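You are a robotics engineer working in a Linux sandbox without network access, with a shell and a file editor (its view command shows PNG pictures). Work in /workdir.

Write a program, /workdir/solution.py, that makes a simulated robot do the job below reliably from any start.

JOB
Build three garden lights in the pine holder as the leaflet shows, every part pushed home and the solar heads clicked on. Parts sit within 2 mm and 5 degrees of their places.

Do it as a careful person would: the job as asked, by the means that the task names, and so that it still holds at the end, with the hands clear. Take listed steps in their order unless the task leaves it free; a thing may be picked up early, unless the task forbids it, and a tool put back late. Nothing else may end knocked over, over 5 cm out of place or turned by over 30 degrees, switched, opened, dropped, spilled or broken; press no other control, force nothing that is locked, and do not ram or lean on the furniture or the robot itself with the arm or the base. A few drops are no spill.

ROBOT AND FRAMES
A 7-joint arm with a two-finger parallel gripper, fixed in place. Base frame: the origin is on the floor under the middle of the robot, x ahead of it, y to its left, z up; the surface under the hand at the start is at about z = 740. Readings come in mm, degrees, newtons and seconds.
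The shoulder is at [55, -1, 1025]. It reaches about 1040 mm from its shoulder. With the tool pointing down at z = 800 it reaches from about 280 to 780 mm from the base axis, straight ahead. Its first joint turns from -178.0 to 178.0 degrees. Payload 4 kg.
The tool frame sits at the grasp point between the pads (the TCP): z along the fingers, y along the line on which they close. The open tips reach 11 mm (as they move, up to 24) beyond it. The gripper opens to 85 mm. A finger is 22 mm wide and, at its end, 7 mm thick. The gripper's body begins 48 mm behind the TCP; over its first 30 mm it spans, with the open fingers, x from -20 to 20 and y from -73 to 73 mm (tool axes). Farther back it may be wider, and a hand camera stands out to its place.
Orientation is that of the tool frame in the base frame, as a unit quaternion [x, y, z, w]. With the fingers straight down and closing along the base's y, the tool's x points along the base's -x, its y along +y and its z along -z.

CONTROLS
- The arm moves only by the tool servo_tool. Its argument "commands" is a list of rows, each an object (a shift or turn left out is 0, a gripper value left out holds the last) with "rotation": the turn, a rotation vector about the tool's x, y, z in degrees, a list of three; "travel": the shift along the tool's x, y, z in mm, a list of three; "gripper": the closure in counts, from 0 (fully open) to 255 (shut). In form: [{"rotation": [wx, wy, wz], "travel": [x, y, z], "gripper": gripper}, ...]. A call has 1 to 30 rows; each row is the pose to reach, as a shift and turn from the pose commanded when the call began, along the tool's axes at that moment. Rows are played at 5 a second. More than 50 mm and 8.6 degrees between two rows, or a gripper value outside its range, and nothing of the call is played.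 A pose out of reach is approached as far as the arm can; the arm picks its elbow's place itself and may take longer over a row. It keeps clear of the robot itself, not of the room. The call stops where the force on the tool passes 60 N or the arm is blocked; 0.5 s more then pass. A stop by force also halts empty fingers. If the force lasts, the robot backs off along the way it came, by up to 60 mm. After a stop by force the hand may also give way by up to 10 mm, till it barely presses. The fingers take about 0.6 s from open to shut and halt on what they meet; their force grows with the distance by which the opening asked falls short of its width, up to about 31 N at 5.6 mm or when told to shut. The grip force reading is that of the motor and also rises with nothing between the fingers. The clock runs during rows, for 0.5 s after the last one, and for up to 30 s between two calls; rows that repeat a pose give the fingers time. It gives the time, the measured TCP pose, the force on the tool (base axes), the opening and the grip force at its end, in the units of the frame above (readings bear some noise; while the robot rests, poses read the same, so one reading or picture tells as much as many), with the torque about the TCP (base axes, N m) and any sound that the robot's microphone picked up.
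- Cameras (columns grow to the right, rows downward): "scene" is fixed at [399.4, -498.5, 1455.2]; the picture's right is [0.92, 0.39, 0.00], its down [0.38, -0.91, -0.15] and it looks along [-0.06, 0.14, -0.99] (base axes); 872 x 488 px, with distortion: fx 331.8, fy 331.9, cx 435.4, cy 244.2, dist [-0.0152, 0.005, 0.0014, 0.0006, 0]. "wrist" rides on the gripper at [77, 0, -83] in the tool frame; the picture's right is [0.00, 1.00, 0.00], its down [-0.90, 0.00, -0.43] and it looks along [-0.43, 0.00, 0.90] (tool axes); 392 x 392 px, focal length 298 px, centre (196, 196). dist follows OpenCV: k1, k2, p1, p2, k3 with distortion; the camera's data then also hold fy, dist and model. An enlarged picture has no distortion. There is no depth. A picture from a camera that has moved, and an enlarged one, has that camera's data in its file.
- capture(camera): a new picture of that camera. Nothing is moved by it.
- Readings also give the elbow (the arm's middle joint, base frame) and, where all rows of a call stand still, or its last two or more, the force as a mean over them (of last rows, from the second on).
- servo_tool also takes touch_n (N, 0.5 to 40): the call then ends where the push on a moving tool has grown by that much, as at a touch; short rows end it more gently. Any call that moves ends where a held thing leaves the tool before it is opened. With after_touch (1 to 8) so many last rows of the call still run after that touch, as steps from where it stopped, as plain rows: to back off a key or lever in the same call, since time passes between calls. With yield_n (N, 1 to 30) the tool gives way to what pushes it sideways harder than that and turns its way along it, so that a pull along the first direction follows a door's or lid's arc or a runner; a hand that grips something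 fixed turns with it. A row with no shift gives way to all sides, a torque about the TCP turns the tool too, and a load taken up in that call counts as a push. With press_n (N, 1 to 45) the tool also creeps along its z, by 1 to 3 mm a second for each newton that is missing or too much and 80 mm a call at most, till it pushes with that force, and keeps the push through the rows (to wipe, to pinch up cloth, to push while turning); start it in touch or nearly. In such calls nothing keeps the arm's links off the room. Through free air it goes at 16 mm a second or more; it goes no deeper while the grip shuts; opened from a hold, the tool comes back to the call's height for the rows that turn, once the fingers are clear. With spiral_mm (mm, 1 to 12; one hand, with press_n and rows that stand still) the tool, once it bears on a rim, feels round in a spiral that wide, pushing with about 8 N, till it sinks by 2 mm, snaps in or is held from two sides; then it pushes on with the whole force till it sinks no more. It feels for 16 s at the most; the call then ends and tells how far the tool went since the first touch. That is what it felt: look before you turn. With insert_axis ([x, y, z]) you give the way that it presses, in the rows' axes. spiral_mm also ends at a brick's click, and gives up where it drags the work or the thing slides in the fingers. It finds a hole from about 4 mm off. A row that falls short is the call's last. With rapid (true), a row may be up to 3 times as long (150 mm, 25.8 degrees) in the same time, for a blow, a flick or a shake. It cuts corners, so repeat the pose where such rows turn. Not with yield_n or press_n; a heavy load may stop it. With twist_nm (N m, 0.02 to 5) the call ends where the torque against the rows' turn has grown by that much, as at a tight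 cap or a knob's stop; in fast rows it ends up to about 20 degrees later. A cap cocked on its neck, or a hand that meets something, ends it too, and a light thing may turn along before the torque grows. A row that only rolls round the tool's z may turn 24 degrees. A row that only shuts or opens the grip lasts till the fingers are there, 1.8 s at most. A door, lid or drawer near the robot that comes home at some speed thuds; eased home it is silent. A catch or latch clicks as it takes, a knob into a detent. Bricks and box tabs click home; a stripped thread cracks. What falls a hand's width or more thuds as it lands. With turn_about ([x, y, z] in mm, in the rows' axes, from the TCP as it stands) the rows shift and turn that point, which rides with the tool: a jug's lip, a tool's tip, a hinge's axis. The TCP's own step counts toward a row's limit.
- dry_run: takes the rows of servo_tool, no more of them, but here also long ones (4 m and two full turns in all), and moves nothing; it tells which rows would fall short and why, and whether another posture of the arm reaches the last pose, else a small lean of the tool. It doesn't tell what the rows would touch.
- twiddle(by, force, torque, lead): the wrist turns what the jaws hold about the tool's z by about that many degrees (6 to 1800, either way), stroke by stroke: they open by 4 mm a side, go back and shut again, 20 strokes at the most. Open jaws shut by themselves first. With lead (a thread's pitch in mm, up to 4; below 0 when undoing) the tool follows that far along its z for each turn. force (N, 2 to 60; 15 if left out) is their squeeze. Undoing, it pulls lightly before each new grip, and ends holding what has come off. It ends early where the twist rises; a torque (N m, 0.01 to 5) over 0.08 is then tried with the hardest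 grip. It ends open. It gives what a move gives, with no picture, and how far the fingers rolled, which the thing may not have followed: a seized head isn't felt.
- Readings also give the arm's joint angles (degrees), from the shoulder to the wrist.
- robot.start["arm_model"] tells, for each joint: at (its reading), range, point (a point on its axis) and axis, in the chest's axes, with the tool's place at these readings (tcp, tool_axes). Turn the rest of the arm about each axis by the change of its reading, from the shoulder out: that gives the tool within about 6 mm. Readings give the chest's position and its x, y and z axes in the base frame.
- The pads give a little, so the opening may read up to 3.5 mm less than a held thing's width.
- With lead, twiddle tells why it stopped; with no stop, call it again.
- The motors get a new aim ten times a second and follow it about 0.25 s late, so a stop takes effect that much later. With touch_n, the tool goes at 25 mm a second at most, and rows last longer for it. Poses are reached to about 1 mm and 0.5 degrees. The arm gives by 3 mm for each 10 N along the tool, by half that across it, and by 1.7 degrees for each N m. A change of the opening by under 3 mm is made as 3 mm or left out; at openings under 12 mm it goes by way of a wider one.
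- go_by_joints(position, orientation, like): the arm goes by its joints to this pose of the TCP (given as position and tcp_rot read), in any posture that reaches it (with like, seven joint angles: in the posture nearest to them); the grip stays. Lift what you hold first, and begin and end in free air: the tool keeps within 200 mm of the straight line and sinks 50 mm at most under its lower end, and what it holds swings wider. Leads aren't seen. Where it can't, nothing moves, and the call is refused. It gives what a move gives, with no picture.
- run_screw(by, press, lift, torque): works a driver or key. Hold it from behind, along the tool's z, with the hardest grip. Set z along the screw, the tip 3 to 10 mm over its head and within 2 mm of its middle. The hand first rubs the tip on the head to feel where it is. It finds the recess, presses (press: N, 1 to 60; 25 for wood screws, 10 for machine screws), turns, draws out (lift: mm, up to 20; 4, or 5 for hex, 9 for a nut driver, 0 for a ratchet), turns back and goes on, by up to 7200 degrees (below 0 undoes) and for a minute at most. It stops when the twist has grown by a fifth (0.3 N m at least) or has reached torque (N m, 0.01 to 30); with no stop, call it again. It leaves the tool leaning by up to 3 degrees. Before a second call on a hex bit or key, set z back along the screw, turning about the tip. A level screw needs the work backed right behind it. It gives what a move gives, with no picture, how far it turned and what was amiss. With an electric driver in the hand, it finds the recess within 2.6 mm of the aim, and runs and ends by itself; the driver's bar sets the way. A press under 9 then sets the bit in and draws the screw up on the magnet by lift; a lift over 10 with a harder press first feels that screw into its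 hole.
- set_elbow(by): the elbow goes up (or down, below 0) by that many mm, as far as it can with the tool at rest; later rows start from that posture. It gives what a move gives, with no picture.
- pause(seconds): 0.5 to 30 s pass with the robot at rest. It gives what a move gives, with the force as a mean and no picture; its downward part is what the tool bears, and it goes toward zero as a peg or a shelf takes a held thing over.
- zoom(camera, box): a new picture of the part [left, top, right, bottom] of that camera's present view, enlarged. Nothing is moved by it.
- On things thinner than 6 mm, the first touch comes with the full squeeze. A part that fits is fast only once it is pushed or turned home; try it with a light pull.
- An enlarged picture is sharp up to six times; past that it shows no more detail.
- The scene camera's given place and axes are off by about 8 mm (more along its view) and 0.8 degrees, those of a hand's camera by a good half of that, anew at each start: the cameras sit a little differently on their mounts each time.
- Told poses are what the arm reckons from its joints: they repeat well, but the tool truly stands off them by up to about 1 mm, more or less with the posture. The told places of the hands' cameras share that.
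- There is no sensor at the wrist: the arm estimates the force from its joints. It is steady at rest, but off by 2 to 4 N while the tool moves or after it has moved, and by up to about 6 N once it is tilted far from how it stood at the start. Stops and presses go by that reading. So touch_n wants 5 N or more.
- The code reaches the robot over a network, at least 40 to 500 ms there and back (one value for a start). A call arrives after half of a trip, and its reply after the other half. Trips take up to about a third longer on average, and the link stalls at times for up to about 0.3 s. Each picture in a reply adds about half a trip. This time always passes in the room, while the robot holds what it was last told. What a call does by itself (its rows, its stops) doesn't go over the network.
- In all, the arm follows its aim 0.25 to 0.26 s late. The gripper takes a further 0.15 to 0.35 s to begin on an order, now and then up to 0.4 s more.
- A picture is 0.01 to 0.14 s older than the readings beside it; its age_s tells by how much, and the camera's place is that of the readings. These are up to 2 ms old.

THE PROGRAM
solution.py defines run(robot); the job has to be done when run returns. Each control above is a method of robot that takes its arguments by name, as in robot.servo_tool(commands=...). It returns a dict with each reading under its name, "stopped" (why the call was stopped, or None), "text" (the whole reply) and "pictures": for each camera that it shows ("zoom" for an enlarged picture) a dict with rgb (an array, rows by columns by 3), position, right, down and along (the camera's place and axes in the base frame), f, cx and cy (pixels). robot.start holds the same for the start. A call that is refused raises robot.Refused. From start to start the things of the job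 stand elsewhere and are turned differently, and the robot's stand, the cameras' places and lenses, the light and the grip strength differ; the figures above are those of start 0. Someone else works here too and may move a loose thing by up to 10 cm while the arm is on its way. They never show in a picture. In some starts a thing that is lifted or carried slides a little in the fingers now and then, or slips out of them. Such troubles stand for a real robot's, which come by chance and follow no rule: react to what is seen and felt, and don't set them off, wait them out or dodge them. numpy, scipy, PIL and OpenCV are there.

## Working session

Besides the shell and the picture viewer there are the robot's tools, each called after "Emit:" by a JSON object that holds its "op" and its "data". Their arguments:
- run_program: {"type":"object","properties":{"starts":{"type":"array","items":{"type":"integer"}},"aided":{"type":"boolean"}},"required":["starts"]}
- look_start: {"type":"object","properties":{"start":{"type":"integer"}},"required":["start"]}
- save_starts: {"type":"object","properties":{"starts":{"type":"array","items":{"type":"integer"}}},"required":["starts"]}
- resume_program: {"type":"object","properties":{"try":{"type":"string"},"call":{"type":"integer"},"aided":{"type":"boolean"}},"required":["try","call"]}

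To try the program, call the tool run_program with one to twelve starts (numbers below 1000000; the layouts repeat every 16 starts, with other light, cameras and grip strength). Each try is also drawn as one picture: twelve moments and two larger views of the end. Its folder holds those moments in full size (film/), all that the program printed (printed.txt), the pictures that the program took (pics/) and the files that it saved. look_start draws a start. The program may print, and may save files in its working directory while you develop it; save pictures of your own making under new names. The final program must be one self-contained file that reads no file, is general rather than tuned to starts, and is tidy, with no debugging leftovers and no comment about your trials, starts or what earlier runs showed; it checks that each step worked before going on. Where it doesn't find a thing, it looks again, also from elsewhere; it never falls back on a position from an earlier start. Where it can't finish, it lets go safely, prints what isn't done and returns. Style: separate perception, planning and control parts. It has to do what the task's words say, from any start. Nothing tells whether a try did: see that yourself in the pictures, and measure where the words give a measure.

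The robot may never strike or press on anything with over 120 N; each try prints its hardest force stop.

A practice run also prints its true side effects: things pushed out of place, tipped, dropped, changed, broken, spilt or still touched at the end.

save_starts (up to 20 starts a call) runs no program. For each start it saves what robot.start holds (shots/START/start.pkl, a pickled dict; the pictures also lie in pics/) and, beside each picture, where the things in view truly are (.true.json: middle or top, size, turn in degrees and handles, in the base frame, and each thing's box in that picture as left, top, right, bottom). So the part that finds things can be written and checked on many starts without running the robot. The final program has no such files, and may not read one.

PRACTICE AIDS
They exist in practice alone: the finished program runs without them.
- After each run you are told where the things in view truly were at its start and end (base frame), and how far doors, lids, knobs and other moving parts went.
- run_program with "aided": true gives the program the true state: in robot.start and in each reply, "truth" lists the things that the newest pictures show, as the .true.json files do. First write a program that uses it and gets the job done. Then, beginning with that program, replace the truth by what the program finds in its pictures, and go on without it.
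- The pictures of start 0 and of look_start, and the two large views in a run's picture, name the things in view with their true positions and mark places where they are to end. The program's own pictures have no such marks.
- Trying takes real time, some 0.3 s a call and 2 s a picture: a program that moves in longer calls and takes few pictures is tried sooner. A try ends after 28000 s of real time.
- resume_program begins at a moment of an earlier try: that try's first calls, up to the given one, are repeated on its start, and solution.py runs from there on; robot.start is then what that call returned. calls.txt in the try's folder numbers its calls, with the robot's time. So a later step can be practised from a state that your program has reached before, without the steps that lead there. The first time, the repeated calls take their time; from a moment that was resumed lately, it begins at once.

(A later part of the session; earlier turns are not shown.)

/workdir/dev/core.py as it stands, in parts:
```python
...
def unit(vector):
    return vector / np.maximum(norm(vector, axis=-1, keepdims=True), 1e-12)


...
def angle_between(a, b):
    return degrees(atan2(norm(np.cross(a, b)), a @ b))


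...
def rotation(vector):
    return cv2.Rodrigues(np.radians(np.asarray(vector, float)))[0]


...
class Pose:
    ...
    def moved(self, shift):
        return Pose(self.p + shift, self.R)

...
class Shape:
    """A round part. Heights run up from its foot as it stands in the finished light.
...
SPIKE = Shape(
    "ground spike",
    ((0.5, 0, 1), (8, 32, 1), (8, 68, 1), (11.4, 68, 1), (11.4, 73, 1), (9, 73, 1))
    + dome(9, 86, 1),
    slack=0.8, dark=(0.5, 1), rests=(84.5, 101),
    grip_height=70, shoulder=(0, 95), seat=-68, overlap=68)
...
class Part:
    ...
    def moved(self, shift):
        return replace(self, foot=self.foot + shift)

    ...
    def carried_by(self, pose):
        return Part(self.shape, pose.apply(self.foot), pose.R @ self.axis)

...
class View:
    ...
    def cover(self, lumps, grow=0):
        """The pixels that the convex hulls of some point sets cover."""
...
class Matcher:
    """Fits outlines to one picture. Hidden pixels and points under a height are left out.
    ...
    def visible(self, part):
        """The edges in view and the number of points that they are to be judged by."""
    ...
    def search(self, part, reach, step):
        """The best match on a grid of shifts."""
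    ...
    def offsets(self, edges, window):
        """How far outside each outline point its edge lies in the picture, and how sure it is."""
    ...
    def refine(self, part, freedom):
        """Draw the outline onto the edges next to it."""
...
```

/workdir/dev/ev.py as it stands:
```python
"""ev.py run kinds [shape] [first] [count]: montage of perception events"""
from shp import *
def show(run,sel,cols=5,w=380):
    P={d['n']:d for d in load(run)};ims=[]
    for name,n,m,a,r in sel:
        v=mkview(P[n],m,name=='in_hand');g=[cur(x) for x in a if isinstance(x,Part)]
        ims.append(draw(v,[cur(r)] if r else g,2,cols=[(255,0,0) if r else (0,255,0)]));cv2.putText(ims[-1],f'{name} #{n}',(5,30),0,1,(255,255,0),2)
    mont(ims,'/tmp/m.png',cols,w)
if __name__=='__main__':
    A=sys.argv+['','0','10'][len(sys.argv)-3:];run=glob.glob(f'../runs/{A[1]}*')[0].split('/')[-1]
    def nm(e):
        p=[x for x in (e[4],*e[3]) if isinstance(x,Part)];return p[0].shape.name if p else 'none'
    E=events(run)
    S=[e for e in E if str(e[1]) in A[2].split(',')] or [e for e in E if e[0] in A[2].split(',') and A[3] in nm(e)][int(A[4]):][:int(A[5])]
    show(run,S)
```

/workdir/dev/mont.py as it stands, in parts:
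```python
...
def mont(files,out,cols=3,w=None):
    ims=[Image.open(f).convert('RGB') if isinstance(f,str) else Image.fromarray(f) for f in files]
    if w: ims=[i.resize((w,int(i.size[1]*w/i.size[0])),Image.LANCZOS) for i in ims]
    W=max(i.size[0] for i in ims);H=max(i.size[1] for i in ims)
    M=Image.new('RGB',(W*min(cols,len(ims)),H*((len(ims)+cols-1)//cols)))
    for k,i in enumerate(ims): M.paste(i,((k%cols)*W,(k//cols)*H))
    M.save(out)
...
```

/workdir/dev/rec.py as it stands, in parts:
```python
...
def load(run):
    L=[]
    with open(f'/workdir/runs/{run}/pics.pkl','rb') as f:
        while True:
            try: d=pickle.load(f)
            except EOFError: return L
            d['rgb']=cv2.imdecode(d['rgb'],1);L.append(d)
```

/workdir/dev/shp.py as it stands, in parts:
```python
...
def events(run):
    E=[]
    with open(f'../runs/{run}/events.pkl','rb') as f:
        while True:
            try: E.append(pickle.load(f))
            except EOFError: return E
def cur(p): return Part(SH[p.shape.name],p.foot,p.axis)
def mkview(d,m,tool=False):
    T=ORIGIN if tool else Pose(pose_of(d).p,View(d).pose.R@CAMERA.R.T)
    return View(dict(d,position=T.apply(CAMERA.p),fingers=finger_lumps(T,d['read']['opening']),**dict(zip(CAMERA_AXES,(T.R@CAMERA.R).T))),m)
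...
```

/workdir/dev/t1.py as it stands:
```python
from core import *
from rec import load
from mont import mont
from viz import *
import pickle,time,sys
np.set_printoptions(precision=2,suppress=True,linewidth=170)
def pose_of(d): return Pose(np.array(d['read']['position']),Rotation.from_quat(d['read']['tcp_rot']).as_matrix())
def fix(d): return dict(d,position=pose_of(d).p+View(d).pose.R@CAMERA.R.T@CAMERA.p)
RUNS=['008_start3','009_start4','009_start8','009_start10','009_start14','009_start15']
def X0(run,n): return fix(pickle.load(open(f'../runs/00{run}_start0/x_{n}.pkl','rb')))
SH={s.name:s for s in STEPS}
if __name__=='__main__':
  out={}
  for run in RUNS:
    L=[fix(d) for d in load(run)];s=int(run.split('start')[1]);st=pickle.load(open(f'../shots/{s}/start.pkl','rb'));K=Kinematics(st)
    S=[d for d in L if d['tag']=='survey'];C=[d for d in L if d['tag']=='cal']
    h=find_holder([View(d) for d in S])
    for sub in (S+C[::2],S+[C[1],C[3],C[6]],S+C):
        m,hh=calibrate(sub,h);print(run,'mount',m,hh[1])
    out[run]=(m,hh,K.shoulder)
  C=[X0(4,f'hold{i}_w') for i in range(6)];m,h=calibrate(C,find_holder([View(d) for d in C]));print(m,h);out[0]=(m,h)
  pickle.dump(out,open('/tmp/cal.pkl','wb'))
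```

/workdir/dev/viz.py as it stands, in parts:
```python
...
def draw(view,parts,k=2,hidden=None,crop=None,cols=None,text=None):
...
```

```bash
cd /workdir/dev && grep -h -B1 REFUSED ../runs/014_start[13]/log.txt | sed -E "s/'orientation[^}]*//" | cut -c1-400; grep -n 'on_light\|choose_' ../runs/014_start3/log.txt | grep = | head -18 | cut -c1-200; sed -n 305,345p ../runs/014_start3/log.txt | grep -v pause | cut -c1-170
```

```text
#684 servo_ comma=9 t 967.1 [394.7, 281.3, 1053.6] F [-1.0, -0.3, -2.5] o 58.0 g 34.6 q [38, -1, 11, 117, 150, -38, -128]  
#685 go_by_joints {'position': [610.84, 266.77, 1188.71], 'like': [23.08, 5.9, 0.0, 108.35, 87.75, -5.43, -57.81], } REFUSED it found no way there; nothing moved
#686 servo_ comma=11 t 970.5 [610.9, 266.4, 1189.2] F [-0.9, -0.3, -3.3] o 58.0 g 34.8 q [16, 6, -8, 108, 90, -5, -60]  
#687 go_by_joints {'position': [633.76, 129.42, 1090.85], 'like': [18.59, 12.32, 0.0, 100.38, 25.43, 27.04, 12.54], } REFUSED it found no way there; nothing moved
#688 servo_ comma=8 t 973.6 [633.4, 129.3, 1090.8] F [-1.5, -1.0, -1.6] o 58.0 g 34.6 q [68, 20, 67, 102, 152, -27, -121]  
#689 go_by_joints {'position': [503.77, 276.74, 1054.1], 'like': [14.09, 18.75, 0.0, 92.42, -36.89, 59.52, 82.89], } REFUSED it found no way there; nothing moved
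--
#82 servo_ comma=5 t 121.1 [550.9, -141.1, 939.7] F [1.0, -0.8, -1.8] o 22.7 g 29.9 q [9, 20, 12, 126, -81, -22, 49]  
#83 go_by_joints {'position': [693.5, -312.11, 949.62], 'like': [-39.98, 41.55, 0.0, 82.16, -59.51, 38.98, -2.92], } REFUSED it found no way there; nothing moved
#84 servo_ comma=13 t 124.7 [692.8, -313.1, 949.6] F [-1.5, -0.7, -0.2] o 22.7 g 30.0 q [-70, 57, -61, 81, -149, -28, 111]  
#85 go_by_joints {'position': [337.79, -516.45, 939.6], 'like': [-79.73, 62.65, 0.0, 38.48, -37.31, 105.0, -56.51], } REFUSED it found no way there; nothing moved
57:  = choose_grasp <light[ 349.1 -505.2  814.9] 0> -> <hold c95 <[ 550.7 -141.7  788.9] yaw-40 lean45> <spike m[ 574.8 -161.6  773.1] t90.1 y140>>  2.1s
79:  = choose_seating <light[ 349.1 -505.2  814.9] 0> -> <hold c60 <[ 337.8 -516.5  843.7] yaw-135 lean-45> <spike m[ 349.1 -505.2  812.1] t0.0 y-150>>  0.2s
103:  = on_light <light[ 349.1 -505.2  814.9] 0> -> <spike m[ 349.5 -505.6  794.3] t0.2 y-45> spike0:0.85 0.2s
107:  = choose_grasp <light[ 427.  -427.5  814.9] 0> -> <hold c96 <[645.1 -38.2 790.6] yaw140 lean-24> <spike m[664.3 -54.  773.1] t90.1 y140>>  1.3s
132:  = choose_seating <light[ 427.  -427.5  814.9] 0> -> <hold c70 <[ 422.5 -411.1  838.9] yaw-75 lean66> <spike m[ 427.  -427.5  813.8] t0.0 y-75>>  0.2s
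172:  = on_light <light[ 427.  -427.5  814.9] 0> -> <spike m[ 427.3 -427.4  793.5] t0.1 y43> spike0:0.88 0.2s
176:  = choose_grasp <light[ 504.9 -349.9  814.9] 0> -> <hold c96 <[600.4 -91.9 790.6] yaw140 lean-24> <spike m[ 619.5 -107.8  773.1] t90.1 y140>>  0.6s
197:  = choose_seating <light[ 504.9 -349.9  814.9] 0> -> <hold c69 <[ 488.1 -345.5  838.8] yaw-15 lean66> <spike m[ 504.9 -349.9  813.9] t0.0 y132>>  0.2s
217:  = on_light <light[ 504.9 -349.9  814.9] 0> -> <spike m[ 504.8 -349.8  793.9] t0.0 y159> spike0:0.88 0.1s
221:  = choose_grasp <light[ 349.1 -505.2  814.9] 1> -> <hold c1 <[ 682.8 -251.6  847. ] yaw-15 lean0> <stem m[ 682.8 -251.5  802. ] t0.1 y-74>>  0.5s
245:  = choose_seating <light[ 349.1 -505.2  814.9] 1> -> <hold c0 <[ 350.1 -506.4  920.3] yaw-60 lean-0> <stem m[ 349.5 -505.7  869.9] t0.0 y-83>>  0.2s
271:  = on_light <light[ 349.1 -505.2  814.9] 1> -> <stem m[ 349.7 -505.4  870.3] t0.1 y-9> stem0:0.86 0.1s
275:  = choose_grasp <light[ 427.  -427.5  814.9] 1> -> <hold c3 <[ 726.3 -197.4  846.9] yaw-15 lean7> <stem m[ 727.6 -197.7  802. ] t0.1 y-60>>  0.3s
295:  = choose_seating <light[ 427.  -427.5  814.9] 1> -> <hold c0 <[ 426.3 -426.3  914.4] yaw-45 lean7> <stem m[ 427.3 -427.4  869.9] t0.0 y-84>>  0.2s
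323:  = on_light <light[ 427.  -427.5  814.9] 1> -> <stem m[ 427.1 -427.2  869.5] t0.0 y-51> stem0:0.86 0.1s
327:  = choose_grasp <light[ 504.9 -349.9  814.9] 1> -> <hold c6 <[ 769.8 -143.2  846.7] yaw-15 lean14> <stem m[ 772.3 -143.8  802. ] t0.1 y-64>>  0.2s
347:  = choose_seating <light[ 504.9 -349.9  814.9] 1> -> <hold c1 <[ 502.1 -347.2  911.6] yaw-45 lean14> <stem m[ 504.8 -349.8  869.9] t0.0 y69>>  0.2s
407:  = choose_seating <light[ 504.9 -349.9  814.9] 1> -> <hold c1 <[ 502.  -346.9  911.3] yaw-45 lean15> <stem m[ 504.8 -349.8  869.9] t0.0 y117>>  0.2s
#271 servo_ comma=14 touch=7.0 t 420.5 [426.5, -426.3, 923.9] F [0.9, 0.5, 1.5] o 21.3 g 29.8 q [-50, 35, 0, 81, -1, 57, 6] stopped in row 14: the force on the tool chang
#272 servo_ comma=3 t 421.8 [426.6, -426.4, 923.8] F [0.2, 1.0, 5.8] o 21.3 g 29.2 q [-50, 35, 0, 81, -1, 57, 6]  
#273 servo_ comma=3 t 423.0 [426.3, -426.3, 922.7] F [0.2, 0.4, 9.6] o 21.3 g 30.1 q [-50, 35, 0, 82, -1, 56, 6]  
#274 servo_ comma=3 t 424.2 [426.3, -426.2, 919.9] F [0.8, -0.6, 9.7] o 21.3 g 30.0 q [-50, 35, 0, 82, -1, 55, 6]  
#275 servo_ comma=3 t 425.5 [426.3, -425.8, 917.3] F [1.3, -1.4, 10.6] o 21.3 g 30.0 q [-50, 35, 0, 83, -1, 54, 6]  
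#276 servo_ comma=3 t 426.7 [426.3, -425.8, 916.9] F [0.8, -0.2, 14.8] o 21.3 g 29.6 q [-50, 35, 0, 83, -1, 54, 6]  
#277 servo_ comma=3 t 427.9 [426.5, -426.7, 916.1] F [0.7, 0.0, 18.5] o 20.8 g 30.4 q [-50, 35, 0, 83, -1, 54, 6]  
#278 servo_ comma=3 t 429.2 [426.6, -426.3, 914.1] F [1.1, -1.2, 19.0] o 20.8 g 30.3 q [-50, 35, 0, 84, -1, 53, 6]  
#279 servo_ comma=3 t 430.4 [426.6, -426.2, 913.9] F [0.9, -0.7, 22.8] o 20.8 g 29.6 q [-50, 35, 0, 84, -1, 53, 6]  
#280 servo_ comma=3 t 431.6 [426.2, -426.1, 913.0] F [1.7, -1.0, 24.1] o 20.8 g 29.6 q [-50, 35, 0, 84, -1, 52, 6]  
#281 servo_ comma=3 t 432.9 [426.2, -426.4, 912.0] F [1.3, -1.2, 24.5] o 20.8 g 29.4 q [-50, 35, 0, 84, -1, 52, 6]  
#282 servo_ comma=2 t 433.9 [426.4, -426.9, 912.4] F [1.8, -2.0, 1.6] o 20.8 g 29.6 q [-50, 36, 0, 82, -1, 54, 6]  
  = insert <light[ 427.  -427.5  814.9] 1> -45.00000000000003 -> True  0.3s
>> let_go 
#283 servo_ comma=3 t 435.5 [426.3, -426.6, 912.2] F [1.0, -1.0, 0.8] o 38.1 g 0.0 q [-50, 36, 0, 82, -1, 54, 6]  
#284 servo_ comma=8 t 437.8 [426.0, -426.3, 992.3] F [-0.2, -1.0, -1.8] o 38.1 g 0.0 q [-50, 31, 1, 74, -1, 67, 6]  
  = on_light <light[ 427.  -427.5  814.9] 1> -> <stem m[ 427.1 -427.2  869.5] t0.0 y-51> stem0:0.86 0.1s
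>> finish <light[ 427.  -427.5  814.9] 1> <stem m[ 427.1 -427.2  869.5] t0.0 y-51>
>> fetch <light[ 504.9 -349.9  814.9] 1>
>> choose_grasp <light[ 504.9 -349.9  814.9] 1>
  = choose_grasp <light[ 504.9 -349.9  814.9] 1> -> <hold c6 <[ 769.8 -143.2  846.7] yaw-15 lean14> <stem m[ 772.3 -143.8  802. ] t0.1 y-64>>  0.2s
#287 go_by_ t 442.1 [769.7, -142.6, 926.2] F [0.6, -1.4, -1.6] o 38.1 g 0.1 q [-11, 54, -1, 45, 2, 68, -5]  
  = locate <stem m[ 772.3 -143.8  802. ] t0.1 y-64> -> <stem m[ 772.4 -144.   801.9] t0.2 y-28> stem0:0.75 0.1s
#290 servo_ comma=5 t 445.1 [770.0, -143.0, 891.8] F [1.2, -0.7, 0.4] o 38.1 g 0.1 q [-11, 55, 0, 49, 2, 62, -5]  
#292 servo_ comma=2 t 447.2 [769.5, -143.1, 889.4] F [1.2, -0.5, 0.0] o 38.1 g 0.1 q [-11, 55, -1, 49, 2, 62, -4]  
#294 servo_ comma=2 t 449.4 [769.8, -143.6, 887.9] F [1.5, -0.1, -1.4] o 38.1 g 0.0 q [-12, 55, -1, 49, 2, 62, -4]  
#296 servo_ comma=2 t 451.5 [770.0, -143.5, 886.5] F [1.5, -0.3, -0.6] o 38.1 g 0.0 q [-11, 55, 0, 49, 2, 62, -5]  
#298 servo_ comma=10 touch=7.0 t 455.3 [770.4, -143.8, 846.3] F [0.7, -0.6, 0.3] o 38.1 g 0.1 q [-11, 57, 0, 52, 2, 57, -5]  
  = locate <stem m[ 772.4 -144.   801.9] t0.2 y-28> -> <stem m[ 772.9 -144.2  802.1] t0.1 y-37> stem0:0.64 0.1s
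#301 servo_ comma=3 t 458.5 [770.5, -143.9, 846.6] F [1.0, -0.5, 0.2] o 21.3 g 29.9 q [-11, 57, 0, 52, 2, 57, -5]  
#302 servo_ comma=8 t 460.7 [770.0, -143.6, 926.1] F [0.1, -0.2, -2.8] o 21.3 g 29.6 q [-11, 54, 0, 45, 2, 68, -5]  
>> choose_seating <light[ 504.9 -349.9  814.9] 1>
```

```bash
cd /workdir/dev && sed -n 346,400p ../runs/014_start3/log.txt | grep 'in_hand\|touch' | cut -c1-150; grep 'in_hand' ../runs/014_start3/log.txt | sed -n 7,10p | cut -c1-150;  rm -f /tmp/m.png; python3 ev.py 014_start3 in_hand stem 2 5
```

```text
  = in_hand <stem m[-9.  -0.5 43.9] t165.9 y1> -> <stem m[-6.8 -0.2 41.3] t165.5 y1>  stem165:0.82 0.2s
  = in_hand <stem m[-6.8 -0.2 41.3] t165.5 y1> -> <stem m[-6.7 -0.2 41.3] t165.5 y1>  stem165:0.80 0.2s
#314 servo_ comma=14 touch=7.0 t 476.4 [502.2, -347.0, 923.8] F [0.9, -1.8, 0.8] o 21.3 g 30.3 q [-36, 31, 1, 90, 2, 44, -9] stopped in row 14: the fo
  = in_hand <stem m[-6.7 -0.2 41.3] t165.5 y1> -> <stem m[-6.6 -0.1 41.3] t165.6 y1>  stem166:0.81 0.2s
#318 servo_ comma=14 touch=7.0 t 482.3 [502.5, -347.4, 924.2] F [0.6, 0.0, 0.9] o 21.3 g 30.3 q [-36, 31, 1, 90, 2, 44, -9] stopped in row 12: the for
  = in_hand <stem m[-6.6 -0.1 41.3] t165.6 y1> -> <stem m[-6.6 -0.1 41.2] t165.6 y1>  stem166:0.81 0.1s
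#324 servo_ comma=14 touch=7.0 t 490.6 [503.3, -347.6, 924.2] F [0.2, -0.2, -0.5] o 21.3 g 29.5 q [-36, 31, 2, 90, 2, 44, -9] stopped in row 13: the f
  = in_hand <stem m[-6.6 -0.1 41.2] t165.6 y1> -> <stem m[-6.6 -0.  41.2] t165.5 y1>  stem168:0.84 0.1s
#330 servo_ comma=14 touch=7.0 t 498.9 [501.7, -346.9, 924.2] F [1.2, -1.1, -1.1] o 21.3 g 29.7 q [-36, 30, 2, 91, 2, 44, -8] stopped in row 13: the f
  = in_hand <stem m[-6.6 -0.  41.2] t165.5 y1> -> <stem m[-6.6 -0.  41.1] t165.4 y1>  stem166:0.81 0.2s
#336 servo_ comma=14 touch=7.0 t 507.1 [503.4, -346.8, 924.3] F [1.5, -0.6, 0.4] o 21.3 g 29.3 q [-36, 31, 2, 90, 2, 45, -9] stopped in row 12: the fo
  = in_hand <stem m[-6.6 -0.  41.1] t165.4 y1> -> <stem m[-6.5 -0.  41.1] t165.5 y0>  stem166:0.80 0.1s
#342 servo_ comma=14 touch=7.0 t 515.4 [501.5, -347.1, 924.0] F [0.7, -0.7, -0.9] o 21.3 g 29.2 q [-36, 31, 2, 91, 2, 44, -8] stopped in row 13: the f
  = in_hand <stem m[-6.5 -0.  41.1] t165.5 y0> -> <stem m[-6.6 -0.  41.1] t165.4 y0>  stem166:0.81 0.1s
#348 servo_ comma=14 touch=7.0 t 523.7 [502.4, -346.9, 924.3] F [1.2, -1.3, 0.2] o 21.3 g 29.5 q [-36, 31, 2, 90, 1, 44, -8] stopped in row 13: the fo
  = in_hand <stem m[-6.6 -0.  41.1] t165.4 y0> -> <stem m[-6.6  0.  41.1] t165.4 y0>  stem165:0.80 0.2s
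#354 servo_ comma=14 touch=7.0 t 531.9 [501.8, -347.6, 924.4] F [1.1, -0.4, 0.6] o 21.3 g 29.9 q [-36, 31, 2, 90, 1, 44, -8] stopped in row 12: the fo
  = in_hand <spike m[-8.  -0.1 35. ] t134.5 y1> -> <spike m[-17.8  -0.1  24.8] t110.6 y0>  spike111:0.75 0.2s
  = in_hand <spike m[-15.3  -0.2  26.5] t114.3 y-0> -> <spike m[-15.6  -0.1  26.1] t114.2 y-0>  spike112:0.69 0.1s
  = in_hand <spike m[-15.6  -0.1  26.1] t114.2 y-0> -> <spike m[-15.9   0.1  26.4] t115.5 y-0>  spike114:0.68 0.2s
  = in_hand <stem m[-0.3  0.4 44.4] t179.8 y-20> -> <stem m[-0.7  0.2 50.4] t179.7 y-172>  stem180:0.85 0.1s
```

View /tmp/m.png

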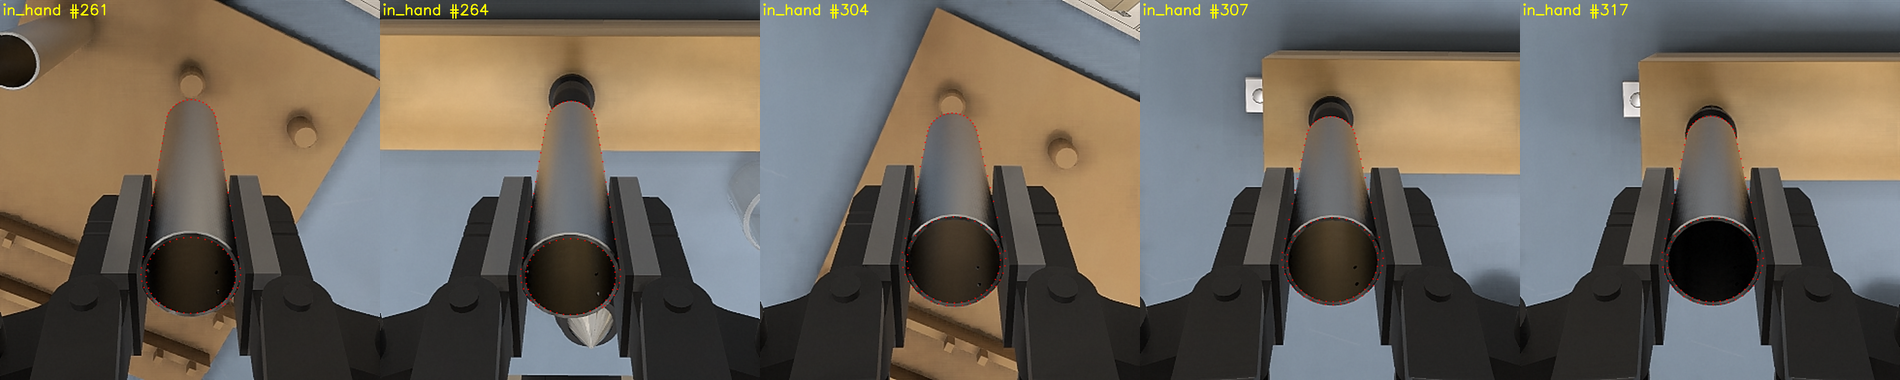

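```bash
cd /workdir/dev && cat viz.py mont.py; grep -n 'in_hand\|>> insert\|>> fetch' ../runs/014_start3/log.txt | head -22 | cut -c1-150; cat > t2.py <<'E'
from shp import *
run='014_start3';P={d['n']:d for d in load(run)};E={e[1]:e for e in events(run)};ims=[]
for n in (304,):
    name,n,m,a,r=E[n];v=mkview(P[n],m,True)
    for p in (a[0],r):
        im=draw(v,[cur(p)],3);h,w=im.shape[:2];ims.append(im[int(.5*h):int(.85*h),int(.33*w):int(.68*w)])
    print([t for t in P[n]['truth'] if 'stem' in str(t)][:1])
S=[e for e in E.values() if e[0]=='in_hand' and e[3][0].shape.name==SPIKE.name]
for name,n,m,a,r in S[2:4]+S[6:7]:
    v=mkview(P[n],m,True);ims.append(draw(v,[cur(r)],2))
mont(ims,'/tmp/m.png',5,380)
E
rm -f /tmp/m.png; python3 t2.py
```

```text
from core import *
def draw(view,parts,k=2,hidden=None,crop=None,cols=None,text=None):
    im=cv2.resize(np.clip(view.rgb,0,255).astype(np.uint8),None,fx=k,fy=k,interpolation=cv2.INTER_CUBIC)
    if hidden is not None:
        c,_=cv2.findContours(cv2.resize(hidden.astype(np.uint8),None,fx=k,fy=k,interpolation=0),cv2.RETR_LIST,cv2.CHAIN_APPROX_NONE);cv2.drawContours(im,c,-1,(255,255,0),1)
    for i,p in enumerate(parts):
        e=p if isinstance(p,Outline) else outline(p,view.pose.p)
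        for u,v in (view.project(e.points)+.5)*k-.5:
            if abs(u)<1e4 and abs(v)<1e4: cv2.circle(im,(int(round(u*16)),int(round(v*16))),14,cols[i] if cols else (255,0,0),-1,cv2.LINE_AA,4)
    if crop is not None:
        u,v=(view.project(crop[0])+.5)*k;h=crop[1]*view.scale(crop[0])*k
        im=cv2.getRectSubPix(im,(int(2*h),int(2*h)),(float(u),float(v)))
    if text: cv2.putText(im,text,(4,16),0,.55,(255,255,0),1,cv2.LINE_AA)
    return im
def drawbox(im,view,b,col=(255,0,0),k=1):
    c=(view.project(b.corners())+.5)*k-.5
    for i in range(8):
        for j in range(i):
            if bin(i^j).count('1')==1: cv2.line(im,tuple(np.rint(c[i]).astype(int)),tuple(np.rint(c[j]).astype(int)),col,1)
import sys
from PIL import Image
def mont(files,out,cols=3,w=None):
    ims=[Image.open(f).convert('RGB') if isinstance(f,str) else Image.fromarray(f) for f in files]
    if w: ims=[i.resize((w,int(i.size[1]*w/i.size[0])),Image.LANCZOS) for i in ims]
    W=max(i.size[0] for i in ims);H=max(i.size[1] for i in ims)
    M=Image.new('RGB',(W*min(cols,len(ims)),H*((len(ims)+cols-1)//cols)))
    for k,i in enumerate(ims): M.paste(i,((k%cols)*W,(k//cols)*H))
    M.save(out)
if __name__=='__main__':
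    mont(sys.argv[3:],'/tmp/m.png',int(sys.argv[1]),int(sys.argv[2]))
55:>> fetch <light[ 349.1 -505.2  814.9] 0>
78:  = in_hand <spike m[11.1 -0.2 33.7] t135.0 y-180> -> <spike m[11.2  0.1 33.6] t134.7 y-180>  spike135:0.81 0.2s
80:>> insert <light[ 349.1 -505.2  814.9] 0> 225.0
88:  = in_hand <spike m[11.2  0.1 33.6] t134.7 y-180> -> <spike m[11.3  0.1 33.6] t134.8 y-180>  spike135:0.80 0.2s
105:>> fetch <light[ 427.  -427.5  814.9] 0>
131:  = in_hand <spike m[-15.4  -0.5  26.1] t113.9 y0> -> <spike m[-16.   -0.3  25.7] t113.9 y1>  spike112:0.71 0.1s
133:>> insert <light[ 427.  -427.5  814.9] 0> -75.0
139:  = in_hand <spike m[-16.   -0.3  25.7] t113.9 y1> -> <spike m[-8.4 -0.2 35. ] t134.8 y1>  spike135:0.73 0.2s
149:  = in_hand <spike m[-8.4 -0.2 35. ] t134.8 y1> -> <spike m[-8.2 -0.1 35. ] t134.6 y1>  spike113:0.70 0.2s
153:  = in_hand <spike m[-8.2 -0.1 35. ] t134.6 y1> -> <spike m[-8.  -0.1 35. ] t134.5 y1>  spike112:0.69 0.1s
159:  = in_hand <spike m[-8.  -0.1 35. ] t134.5 y1> -> <spike m[-17.8  -0.1  24.8] t110.6 y0>  spike111:0.75 0.2s
174:>> fetch <light[ 504.9 -349.9  814.9] 0>
196:  = in_hand <spike m[-15.3  -0.2  26.5] t114.3 y-0> -> <spike m[-15.6  -0.1  26.1] t114.2 y-0>  spike112:0.69 0.1s
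198:>> insert <light[ 504.9 -349.9  814.9] 0> -15.0
204:  = in_hand <spike m[-15.6  -0.1  26.1] t114.2 y-0> -> <spike m[-15.9   0.1  26.4] t115.5 y-0>  spike114:0.68 0.2s
219:>> fetch <light[ 349.1 -505.2  814.9] 1>
244:  = in_hand <stem m[-0.3  0.4 44.4] t179.8 y-20> -> <stem m[-0.7  0.2 50.4] t179.7 y-172>  stem180:0.85 0.1s
246:>> insert <light[ 349.1 -505.2  814.9] 1> -60.0
249:  = in_hand <stem m[-0.7  0.2 50.4] t179.7 y-172> -> <stem m[-0.5  0.1 50.2] t179.7 y-162>  stem159:0.50 0.2s
273:>> fetch <light[ 427.  -427.5  814.9] 1>
294:  = in_hand <stem m[-4.5  0.4 44.1] t172.8 y-2> -> <stem m[-4.1  0.2 44.3] t172.8 y-2>  stem172:0.83 0.1s
296:>> insert <light[ 427.  -427.5  814.9] 1> -45.00000000000003
[{'name': 'steel stem', 'centre': [773.0, -144.0, 882.0], 'size': [22.0, 22.0, 100.0], 'yaw': -130.0, 'tilt': 0, 'foot_top_z': [832.0, 932.0]}]
```

View /tmp/m.png

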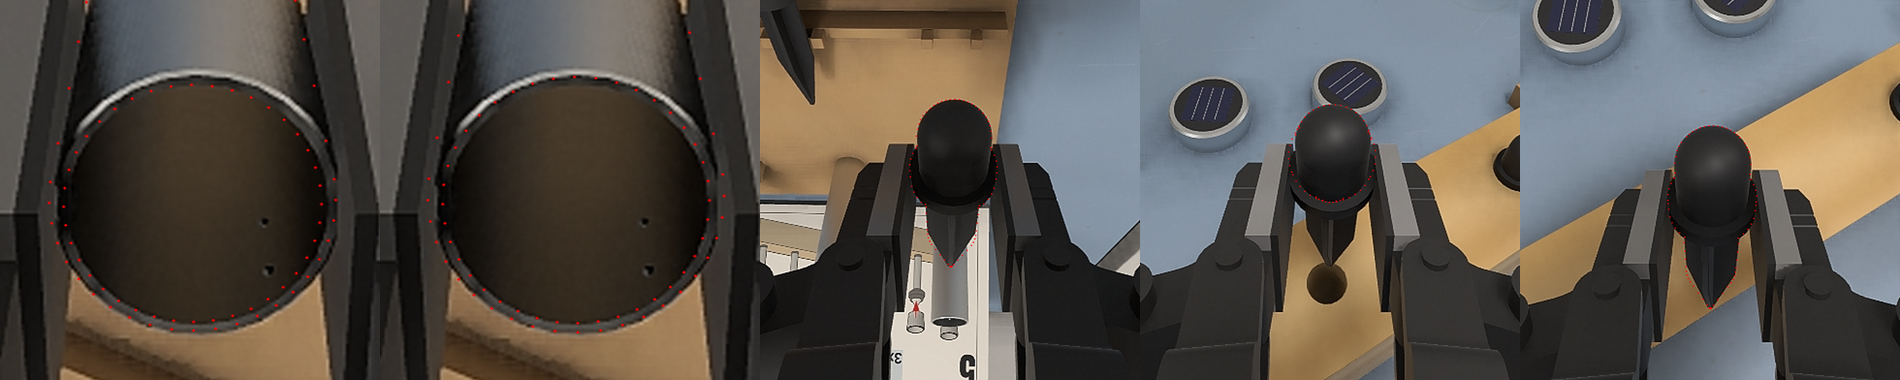

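```bash
cd /workdir/dev && cat > te.py <<'E'
"""te.py kinds shape runs: perception vs truth"""
from shp import *
def truth_of(d,p):
    T=[t for t in d['truth'] or [] if t['name']==p.shape.name]
    return min(T,key=lambda t:norm(p.middle-t['centre']),default=None)
def runs(A): return [g.split('/')[-1] for a in A for g in sorted(glob.glob(f'../runs/{a}*'))]
if __name__=='__main__':
  for run in runs(sys.argv[3:]):
    P={d['n']:d for d in load(run)};print(run);last=None
    for name,n,m,a,r in events(run):
        if name not in sys.argv[1].split(',') or r is None or sys.argv[2] not in r.shape.name: continue
        d=P[n];w=lambda p:cur(p).carried_by(pose_of(d)) if name=='in_hand' else cur(p)
        t=truth_of(d,w(r))
        if t is None: print(n,'no truth');continue
        e=w(r).middle-t['centre']
        if last is not None and norm(last-t['centre'])<20: continue
        last=np.array(t['centre'])
        print(' ',n,name,r.shape.name.split()[-1],'err',e.round(1),'prior err',(w(a[0]).middle-t['centre']).round(1) if isinstance(a[0],Part) else '','tilt %.0f/%s'%(w(r).tilt,t.get('tilt')),t['size'],d['read']['opening'])
E
python3 te.py in_hand stem 013_start0 014
```

```text
013_start0
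  149 in_hand stem err [ 2.4 -0.4  1. ] prior err [-0.5 -0.3 -0.1] tilt 3/0 [22.0, 22.0, 100.0] 39.3
  153 in_hand stem err [-0.1  0.7 -0.2] prior err [-0.1  0.7 -0.5] tilt 0/0 [22.0, 22.0, 100.0] 21.6
  156 in_hand stem err [0.  0.2 0. ] prior err [ 0.   0.2 -0. ] tilt 0/0 [22.0, 22.0, 100.0] 21.6
  184 in_hand stem err [ 2.5 -0.5  1. ] prior err [-0.7 -0.5  0. ] tilt 3/0 [22.0, 22.0, 100.0] 38.5
  188 in_hand stem err [-0.2 -0.6 -0.5] prior err [-0.3 -0.7 -0.6] tilt 0/0 [22.0, 22.0, 100.0] 21.6
  191 in_hand stem err [ 0.3 -0.3  0.6] prior err [ 0.3 -0.3  0.6] tilt 0/1 [22.0, 22.0, 100.0] 21.6
  219 in_hand stem err [ 1.4 -0.3  0.5] prior err [-0.5  0.6 -0. ] tilt 2/0 [22.0, 22.0, 100.0] 37.2
  223 in_hand stem err [0.3 0.  0.1] prior err [ 0.1 -0.1 -0. ] tilt 0/0 [22.0, 22.0, 100.0] 21.6
  226 in_hand stem err [-0.1  0.4 -0.2] prior err [-0.2  0.4 -0.2] tilt 0/0 [22.0, 22.0, 100.0] 21.6
014_start1
  217 in_hand stem err [-0.9 -1.1  0.2] prior err [-0.6 -1.   0.1] tilt 0/0 [22.0, 22.0, 100.0] 21.2
  222 in_hand stem err [-0.6  0.4  0.2] prior err [-0.5  0.3  0.1] tilt 0/0 [22.0, 22.0, 100.0] 21.2
  257 in_hand stem err [-0.1 -0.1  0.4] prior err [ 0.5  0.3 -0. ] tilt 0/0 [22.0, 22.0, 100.0] 21.2
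  262 in_hand stem err [-0.7 -0.1  0.6] prior err [-0.7 -0.1  0.6] tilt 0/0 [22.0, 22.0, 100.0] 21.2
  299 in_hand stem err [-0.3  0.4  1.9] prior err [-0.6 -0.7 -0.7] tilt 1/0 [22.0, 22.0, 100.0] 21.2
  302 in_hand stem err [-0.7  0.8  1.7] prior err [-0.7  0.7  1.6] tilt 0/1 [22.0, 22.0, 100.0] 21.2
014_start3
  220 in_hand stem err [-1.1 -0.3 -0.9] prior err [-0.9 -0.7  5.1] tilt 1/0 [22.0, 22.0, 100.0] 21.3
  223 in_hand stem err [-0.9  0.3 -0.8] prior err [-1.   0.4 -1. ] tilt 0/1 [22.0, 22.0, 100.0] 21.3
  261 in_hand stem err [-0.9 -0.1  0.1] prior err [-1.4 -0.1  0.3] tilt 0/0 [22.0, 22.0, 100.0] 21.3
  264 in_hand stem err [-0.6  0.3 -0.2] prior err [-0.7  0.3 -0.4] tilt 0/0 [22.0, 22.0, 100.0] 21.3
  304 in_hand stem err [ 0.4 -0.4  2.7] prior err [-1.   0.2 -0.3] tilt 1/0 [22.0, 22.0, 100.0] 21.3
  307 in_hand stem err [-0.4 -0.8  2.2] prior err [-0.4 -0.7  2.2] tilt 0/1 [22.0, 22.0, 100.0] 21.3
014_start7
  188 in_hand stem err [-0.3  0.2 -0.3] prior err [-0.4  0.  -0.3] tilt 0/0 [22.0, 22.0, 100.0] 21.3
  193 in_hand stem err [-0.1 -0.3  0.4] prior err [-0.2 -0.3  0.2] tilt 0/0 [22.0, 22.0, 100.0] 21.3
  233 in_hand stem err [-0.2 -0.4 -0.3] prior err [-0.1 -0.6 -0.4] tilt 0/0 [22.0, 22.0, 100.0] 21.3
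  238 in_hand stem err [-0.4 -0.1  0.1] prior err [-0.4 -0.1  0.2] tilt 0/0 [22.0, 22.0, 100.0] 21.3
  278 in_hand stem err [-0.7 -0.  -0.1] prior err [-0.5 -0.2 -0.1] tilt 0/0 [22.0, 22.0, 100.0] 21.3
  283 in_hand stem err [0.1 0.2 0.2] prior err [0.  0.3 0.2] tilt 0/0 [22.0, 22.0, 100.0] 21.3
014_start8
  197 in_hand stem err [-0.4  0.   0.1] prior err [-0.5 -0.2 -0.3] tilt 0/0 [22.0, 22.0, 100.0] 21.6
  202 in_hand stem err [0.3 0.3 0.1] prior err [-0.   0.7  0.4] tilt 0/1 [22.0, 22.0, 100.0] 21.1
  240 in_hand stem err [-0.6  0.5 -0.3] prior err [-0.6  0.6 -0.5] tilt 0/0 [22.0, 22.0, 100.0] 21.6
  245 in_hand stem err [0.3 0.5 0.1] prior err [0.2 0.6 0. ] tilt 0/0 [22.0, 22.0, 100.0] 21.6
  282 in_hand stem err [0.2 0.2 0.4] prior err [ 0.3  0.2 -0. ] tilt 0/0 [22.0, 22.0, 100.0] 21.6
  287 in_hand stem err [ 0.2  0.4 -0.1] prior err [ 0.1  0.4 -0.3] tilt 0/0 [22.0, 22.0, 100.0] 21.1
```

```bash
cd /workdir/dev && cat > t2.py <<'E'
from te import *
ims=[]
for run in runs(['013_start0','014']):
    P={d['n']:d for d in load(run)};E=events(run)
    for e0,e in zip(E,E[1:]):
        name,n,m,a,r=e
        if name!='in_hand' or a[0].shape.name!=STEM.name or e0[0]!='locate' or P[n]['read']['opening']>30 or (run,n)==('014_start3',220): continue
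        v=mkview(P[n],m,True);p=cur(a[0]);M=Matcher(v,p.top)
        sh=Shape('x',((9.5,-1,None),(9.5,0,None)),rims=((9.5,0,1),),slack=1)
        q=M.refine(Part(sh,p.top,p.axis),(5,5,.01,.01,.01,.01)).part
        ed,_=M.visible(q);o,s=M.offsets(ed,.8)
        p2=p.moved(q.foot-p.top);ed2,_=Matcher(v,p.top,v.cover(v.picture['fingers'],3)).visible(p2);h=(ed2.points-p2.foot)@p2.axis;o2,_=M.offsets(ed2,1.)
        print(run,n,q.foot-p.top,'r %.2f'%(9.5+o.mean()),(9.5+o)[::5].round(1),'side %.2f foot %.2f top %.2f'%(np.median(o2[(h>1)&(h<70)]),np.median(o2[h<1]),np.median(o2[(h>99.3)&(h<99.5)])))
E
python3 t2.py
```

```text
014_start1 217 [-0.34 -0.71  0.  ] r 9.36 [9.4 9.4 9.2 9.4 9.4 9.4 9.4 9.3] side -0.04 foot 0.16 top nan
014_start1 257 [-1.05 -0.48  0.  ] r 9.38 [9.4 9.4 9.2 9.4 9.4 9.3 9.4 9.4] side 0.02 foot 0.33 top nan
014_start1 299 [-0.24 -0.21 -0.  ] r 9.59 [9.8 9.9 9.3 9.7 9.7 9.6 9.4 9.8] side 0.18 foot -0.01 top -0.42
014_start3 261 [ 1.19 -0.18 -0.  ] r 9.56 [9.7 9.8 9.2 9.6 9.7 9.6 9.3 9.8] side -0.10 foot -0.47 top -0.34
014_start3 304 [ 0.32  0.32 -0.  ] r 9.58 [ 9.7  9.7 10.   9.6  9.7  9.6  9.4  9.9] side 0.05 foot 0.30 top 0.35
014_start7 188 [ 0.12 -0.24  0.  ] r 9.43 [9.6 9.2 9.1 9.5 9.6 9.5 9.2 9.6] side -0.08 foot -0.16 top -0.49
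014_start7 233 [-0.09 -0.37  0.  ] r 9.38 [9.7 9.1 9.3 9.4 9.5 9.4 9.3 9.2] side -0.07 foot -0.04 top -0.62
014_start7 278 [ 0.13 -0.11  0.  ] r 9.36 [9.7 9.1 9.3 9.5 9.4 9.4 9.2 9.1] side -0.12 foot -0.48 top 0.15
014_start8 197 [-0.63 -0.19  0.  ] r 9.42 [9.4 9.3 9.4 9.4 9.4 9.4 9.4 9.4] side 0.08 foot 0.65 top nan
014_start8 240 [-0.32  0.18  0.  ] r 9.43 [9.5 9.4 9.4 9.5 9.5 9.4 9.4 9.4] side 0.05 foot 0.34 top -0.59
014_start8 282 [-0.85 -0.16  0.  ] r 9.44 [9.5 9.4 9.4 9.4 9.5 9.4 9.4 9.4] side 0.04 foot 0.45 top nan
numpy/_core/fromnumeric.py:3860: RuntimeWarning: Mean of empty slice.
  return _methods._mean(a, axis=axis, dtype=dtype,
numpy/_core/_methods.py:144: RuntimeWarning: invalid value encountered in scalar divide
  ret = ret.dtype.type(ret / rcount)
```

```bash
cd /workdir/dev && cat kin.py | head -30; cat > t2.py <<'E'
from te import *
import re
def fk(st,q):
    m=st['arm_model'];R=np.eye(3);t=np.zeros(3)
    for p,a,at,qq in zip(m['point'],m['axis'],m['at'],q):
        r=rotation(np.array(a)*(qq-at));p=np.array(p);t=t+R@(p-r@p);R=R@r
    return R@m['tcp']+t+st['chest position'],R@np.array(m['tool_axes']).T
for run in runs(['014']):
    st=pickle.load(open(f'../shots/{int(run.split("start")[1])}/start.pkl','rb'));prev=None
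    for l in open(f'../runs/{run}/log.txt'):
        g=re.search(r' q (\[[^]]*\])',l);like=re.search(r"'like': (\[[^]]*\])",l)
        if 'go_by' in l and prev is not None:
            q=np.array(eval((g or like).group(1)),float)
            F=[fk(st,x) for x in np.linspace(prev,q,20)];P=np.array([f[0] for f in F]);d=unit(P[-1]-P[0]);dev=norm(np.cross(P-P[0],d),axis=1).max();sink=min(P[0,2],P[-1,2])-P[:,2].min()
            tl=[angle_between(f[1][:,2],-UP) for f in F]
            if like or q[5]*prev[5]<0 or sink>15 or dev>70: print(run,l.split()[0],'REF' if like else 'ok ',prev.astype(int),q.astype(int),'dev %.0f sink %.0f minz %.0f tilt %.0f %.0f %.0f'%(dev,sink,P[:,2].min(),tl[0],max(tl),tl[-1]))
        if g: prev=np.array(eval(g.group(1)),float)
E
python3 t2.py | sed -E 's/ +/ /g'
```

```text
import numpy as np
from scipy.spatial.transform import Rotation as Rot
class Kin:
    def __init__(s,start):
        m=start['arm_model'];c=np.array(start['chest position'])
        s.at=np.array(m['at']);s.pt=np.array(m['point'])+c;s.ax=np.array(m['axis']);s.ax/=np.linalg.norm(s.ax,axis=1)[:,None]
        s.tcp=np.array(m['tcp'])+c;s.R=np.array(m['tool_axes']).T
    def fk(s,q):
        R=np.eye(3);t=np.zeros(3);P=[];A=[]
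        for i in range(7):
            P.append(R@s.pt[i]+t);A.append(R@s.ax[i])
            Ri=Rot.from_rotvec(s.ax[i]*(q[i]-s.at[i]),degrees=True).as_matrix()
            t=t+R@(s.pt[i]-Ri@s.pt[i]);R=R@Ri
        return R@s.tcp+t,R@s.R,np.array(P),np.array(A)
if __name__=='__main__':
    import pickle
    np.set_printoptions(precision=3,suppress=True)
    for st in (0,3):
        k=Kin(pickle.load(open(f'/workdir/shots/{st}/start.pkl','rb')))
        print(*k.fk(np.zeros(7)),sep='\n')
        print(k.fk([-18.3, 35.6, -27.7, 142.0, 131.4, 51.4, -159.7])[0],[499.7, -100.1, 850.3])
014_start1 #84 ok [ 70 26 0 110 13 18 49] [ 33 18 -1 133 -10 -18 7] dev 28 sink 0 minz 900 tilt 27 47 47
014_start1 #100 ok [ 8 28 -35 142 -21 -51 24] [ 32 29 -1 111 -3 11 0] dev 25 sink 0 minz 881 tilt 61 61 29
014_start1 #145 ok [ 87 22 -1 112 -19 2 61] [ 76 21 1 133 -73 -55 26] dev 68 sink 0 minz 975 tilt 44 66 66
014_start1 #162 ok [ 83 27 -1 122 -19 -9 58] [ 92 20 -1 107 26 44 106] dev 56 sink 1 minz 891 tilt 40 40 21
014_start1 #182 ok [ 92 21 -2 106 27 45 105] [ 89 28 0 122 -14 -10 54] dev 43 sink 2 minz 885 tilt 21 40 40
014_start1 #200 ok [ 82 34 0 104 -42 -9 11] [ 78 42 -1 72 -20 40 5] dev 6 sink 0 minz 937 tilt 49 49 31
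014_start1 #413 ok [44 24 -1 81 1 68 0] [ 9 65 1 36 -5 51 8] dev 71 sink 0 minz 870 tilt 7 28 28
014_start1 #665 ok [ 32 11 -2 102 97 9 -106] [ 34 2 7 122 143 -31 -120] dev 33 sink 0 minz 1015 tilt 68 68 35
014_start1 #685 REF [ 38 -1 11 117 150 -38 -128] [ 23 5 0 108 87 -5 -57] dev 50 sink 0 minz 1052 tilt 35 66 66
014_start1 #687 REF [ 16 6 -8 108 90 -5 -60] [ 18 12 0 100 25 27 12] dev 49 sink 0 minz 1091 tilt 66 66 44
014_start1 #689 REF [ 68 20 67 102 152 -27 -121] [ 14 18 0 92 -36 59 82] dev 108 sink 40 minz 1014 tilt 44 68 34
014_start1 #716 ok [ 26 16 3 83 96 -16 -67] [ 32 14 -3 78 50 33 -35] dev 54 sink 0 minz 1303 tilt 79 83 67
014_start3 #62 ok [-95 10 3 81 -1 60 1] [-49 20 0 105 -29 14 12] dev 70 sink 0 minz 1014 tilt 29 43 43
014_start3 #63 ok [-49 20 0 105 -29 14 12] [ 1 31 2 130 -56 -31 22] dev 53 sink 0 minz 869 tilt 43 45 45
014_start3 #83 REF [ 9 20 12 126 -81 -22 49] [-39 41 0 82 -59 38 -2] dev 65 sink 7 minz 936 tilt 45 46 46
014_start3 #85 REF [ -70 57 -61 81 -149 -28 111] [-79 62 0 38 -37 105 -56] dev 314 sink 0 minz 940 tilt 46 90 45
014_start3 #104 ok [ -95 75 -73 38 -157 -101 98] [-38 47 -1 64 -6 74 32] dev 407 sink 32 minz 861 tilt 45 74 8
014_start3 #127 ok [ 4 31 -2 89 25 45 120] [-12 33 -1 110 -17 -6 69] dev 41 sink 1 minz 899 tilt 24 43 43
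014_start3 #164 ok [-12 37 2 118 -8 -19 58] [ -3 32 -2 104 34 29 114] dev 40 sink 10 minz 843 tilt 44 44 24
014_start3 #183 ok [ -6 26 -7 98 29 40 121] [-32 30 -1 115 38 -9 57] dev 20 sink 0 minz 903 tilt 25 42 42
014_start3 #200 ok [-63 25 -3 129 59 -47 -24] [-48 37 -1 92 45 2 -19] dev 12 sink 2 minz 961 tilt 64 64 50
014_start7 #60 ok [-19 18 0 107 -8 20 5] [-26 26 0 133 -15 -19 8] dev 16 sink 0 minz 871 tilt 35 40 40
014_start7 #80 ok [-14 15 15 129 -20 -2 13] [-57 39 1 85 -60 44 -2] dev 31 sink 20 minz 917 tilt 39 46 46
014_start7 #98 ok [-63 39 2 87 -14 42 -43] [-42 15 -2 132 26 -10 -20] dev 11 sink 0 minz 868 tilt 15 42 42
014_start7 #116 ok [-40 15 -1 132 24 -10 -19] [-39 39 -1 86 34 44 22] dev 17 sink 0 minz 896 tilt 42 42 27
014_start7 #135 ok [-22 28 -3 96 -50 23 77] [-13 12 -1 126 -98 -14 83] dev 15 sink 0 minz 973 tilt 44 48 42
014_start7 #155 REF [-16 12 -4 125 -99 -15 83] [-41 30 0 93 -74 34 9] dev 37 sink 0 minz 979 tilt 42 53 53
014_start7 #157 REF [ -78 48 -64 93 -149 -16 106] [-71 49 0 62 -47 83 -66] dev 214 sink 0 minz 974 tilt 53 83 48
014_start7 #173 ok [ -97 76 -80 64 -153 -70 74] [-38 49 -1 54 -2 71 23] dev 297 sink 63 minz 855 tilt 48 71 7
014_start7 #306 ok [-48 45 1 48 -1 86 4] [-92 66 2 35 -3 52 4] dev 72 sink 0 minz 860 tilt 1 27 27
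014_start7 #325 ok [-92 66 2 35 -4 52 4] [-49 26 0 91 -4 36 6] dev 85 sink 0 minz 860 tilt 27 27 27
014_start7 #368 ok [-68 66 2 16 3 56 -7] [-78 38 0 76 -46 64 98] dev 35 sink 27 minz 970 tilt 42 42 42
014_start8 #64 ok [-54 16 0 107 -25 24 19] [-13 22 1 134 -47 -11 33] dev 44 sink 0 minz 867 tilt 36 36 33
014_start8 #84 ok [ 13 17 32 132 -55 1 41] [-49 39 0 94 -73 42 15] dev 40 sink 17 minz 892 tilt 34 49 49
014_start8 #101 ok [-42 37 -1 94 -64 37 -1] [ 4 14 1 132 -80 -21 54] dev 56 sink 2 minz 931 tilt 44 44 42
014_start8 #121 REF [ 7 14 4 132 -80 -20 54] [-32 39 0 84 -59 44 0] dev 62 sink 2 minz 942 tilt 42 46 46
014_start8 #123 REF [ -65 57 -66 84 -151 -31 117] [-69 64 0 37 -38 109 -53] dev 330 sink 0 minz 940 tilt 46 92 49
014_start8 #139 ok [ -84 78 -76 38 -156 -103 102] [-48 40 0 86 -47 53 2] dev 306 sink 75 minz 842 tilt 49 62 37
014_start8 #140 ok [-48 40 0 86 -47 53 2] [-28 15 -1 133 -52 -2 50] dev 29 sink 3 minz 903 tilt 37 37 33
014_start8 #179 ok [-10 51 1 71 53 87 53] [-16 49 -2 47 1 84 15] dev 37 sink 35 minz 924 tilt 58 58 1
014_start8 #356 ok [-37 37 3 58 -2 85 -6] [-87 63 1 28 0 61 -3] dev 90 sink 0 minz 937 tilt 0 28 28
014_start8 #422 ok [-83 47 0 82 -6 19 24] [-80 29 1 133 8 -30 -4] dev 13 sink 0 minz 852 tilt 32 48 48
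014_start8 #431 ok [-80 23 1 132 10 -24 -6] [-78 40 0 87 5 40 -1] dev 6 sink 0 minz 857 tilt 49 49 13
014_start8 #452 ok [-75 36 0 96 23 10 -7] [-74 25 0 130 39 -45 -17] dev 15 sink 0 minz 914 tilt 39 66 66
014_start8 #477 ok [-76 18 -2 127 47 -37 -26] [-71 14 -3 111 26 19 -15] dev 28 sink 0 minz 1010 tilt 66 66 38
```

```bash
cd /workdir/dev && cat > gj.py <<'E'
"""durations of go_by_joints against joint change"""
from te import *
import re
D=[]
for run in runs(sys.argv[1:]):
    prev=None
    for l in open(f'../runs/{run}/log.txt'):
        g=re.search(r' t ([0-9.]+) .* o ([0-9.]+) g ([0-9.]+) q (\[[^]]*\])',l)
        if not g:
            if not l.startswith('#') : pl=l
            continue
        t=float(g.group(1));q=np.array(eval(g.group(4)),float)
        if 'go_by' in l and prev is not None and pl.startswith('#'): D.append((np.abs(q-prev).max(),t-pt,run,l.split()[0],float(g.group(3)),prev.astype(int).tolist(),q.astype(int).tolist()))
        prev,pt,pl=q,t,l
A=np.array([d[:2] for d in D]);c=np.polyfit(A[:,0],A[:,1],1)
for _ in range(3): r=A[:,1]-np.polyval(c,A[:,0]);k=abs(r)<max(.4,r.std());c=np.polyfit(A[k,0],A[k,1],1)
print(len(D),c,np.median(abs(r)))
for d,x in zip(D,r):
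    if abs(x)>.7: print('%.1f'%x,*d[2:])
E
python3 gj.py 014
```

```text
131 [0.05 0.73] 0.09037836429965651
2.0 014_start1 #18 0.1 [-4, 10, 1, 81, 0, 60, 0] [40, 30, 0, 78, 0, 72, -85]
0.8 014_start1 #144 34.7 [93, 23, -9, 90, 29, 60, 102] [87, 22, -1, 112, -19, 2, 61]
1.1 014_start1 #145 34.7 [87, 22, -1, 112, -19, 2, 61] [76, 21, 1, 133, -73, -55, 26]
0.8 014_start1 #182 34.6 [92, 21, -2, 106, 27, 45, 105] [89, 28, 0, 122, -14, -10, 54]
2.0 014_start3 #18 0.1 [-94, 10, 3, 80, -1, 60, 1] [-54, 38, -1, 64, 0, 79, -86]
4.5 014_start3 #104 0.1 [-95, 75, -73, 38, -157, -101, 98] [-38, 47, -1, 64, -6, 74, 32]
1.0 014_start3 #127 29.8 [4, 31, -2, 89, 25, 45, 120] [-12, 33, -1, 110, -17, -6, 69]
0.7 014_start3 #183 30.1 [-6, 26, -7, 98, 29, 40, 121] [-32, 30, -1, 115, 38, -9, 57]
1.8 014_start3 #184 30.0 [-32, 30, -1, 115, 38, -9, 57] [-61, 34, 0, 131, 52, -56, -12]
2.2 014_start7 #18 0.0 [-94, 10, 3, 81, -1, 60, 1] [-62, 49, 2, 42, -2, 89, -85]
2.2 014_start8 #18 0.1 [1, 10, 0, 81, 0, 60, 0] [-26, 24, 1, 72, 0, 69, -42]
```

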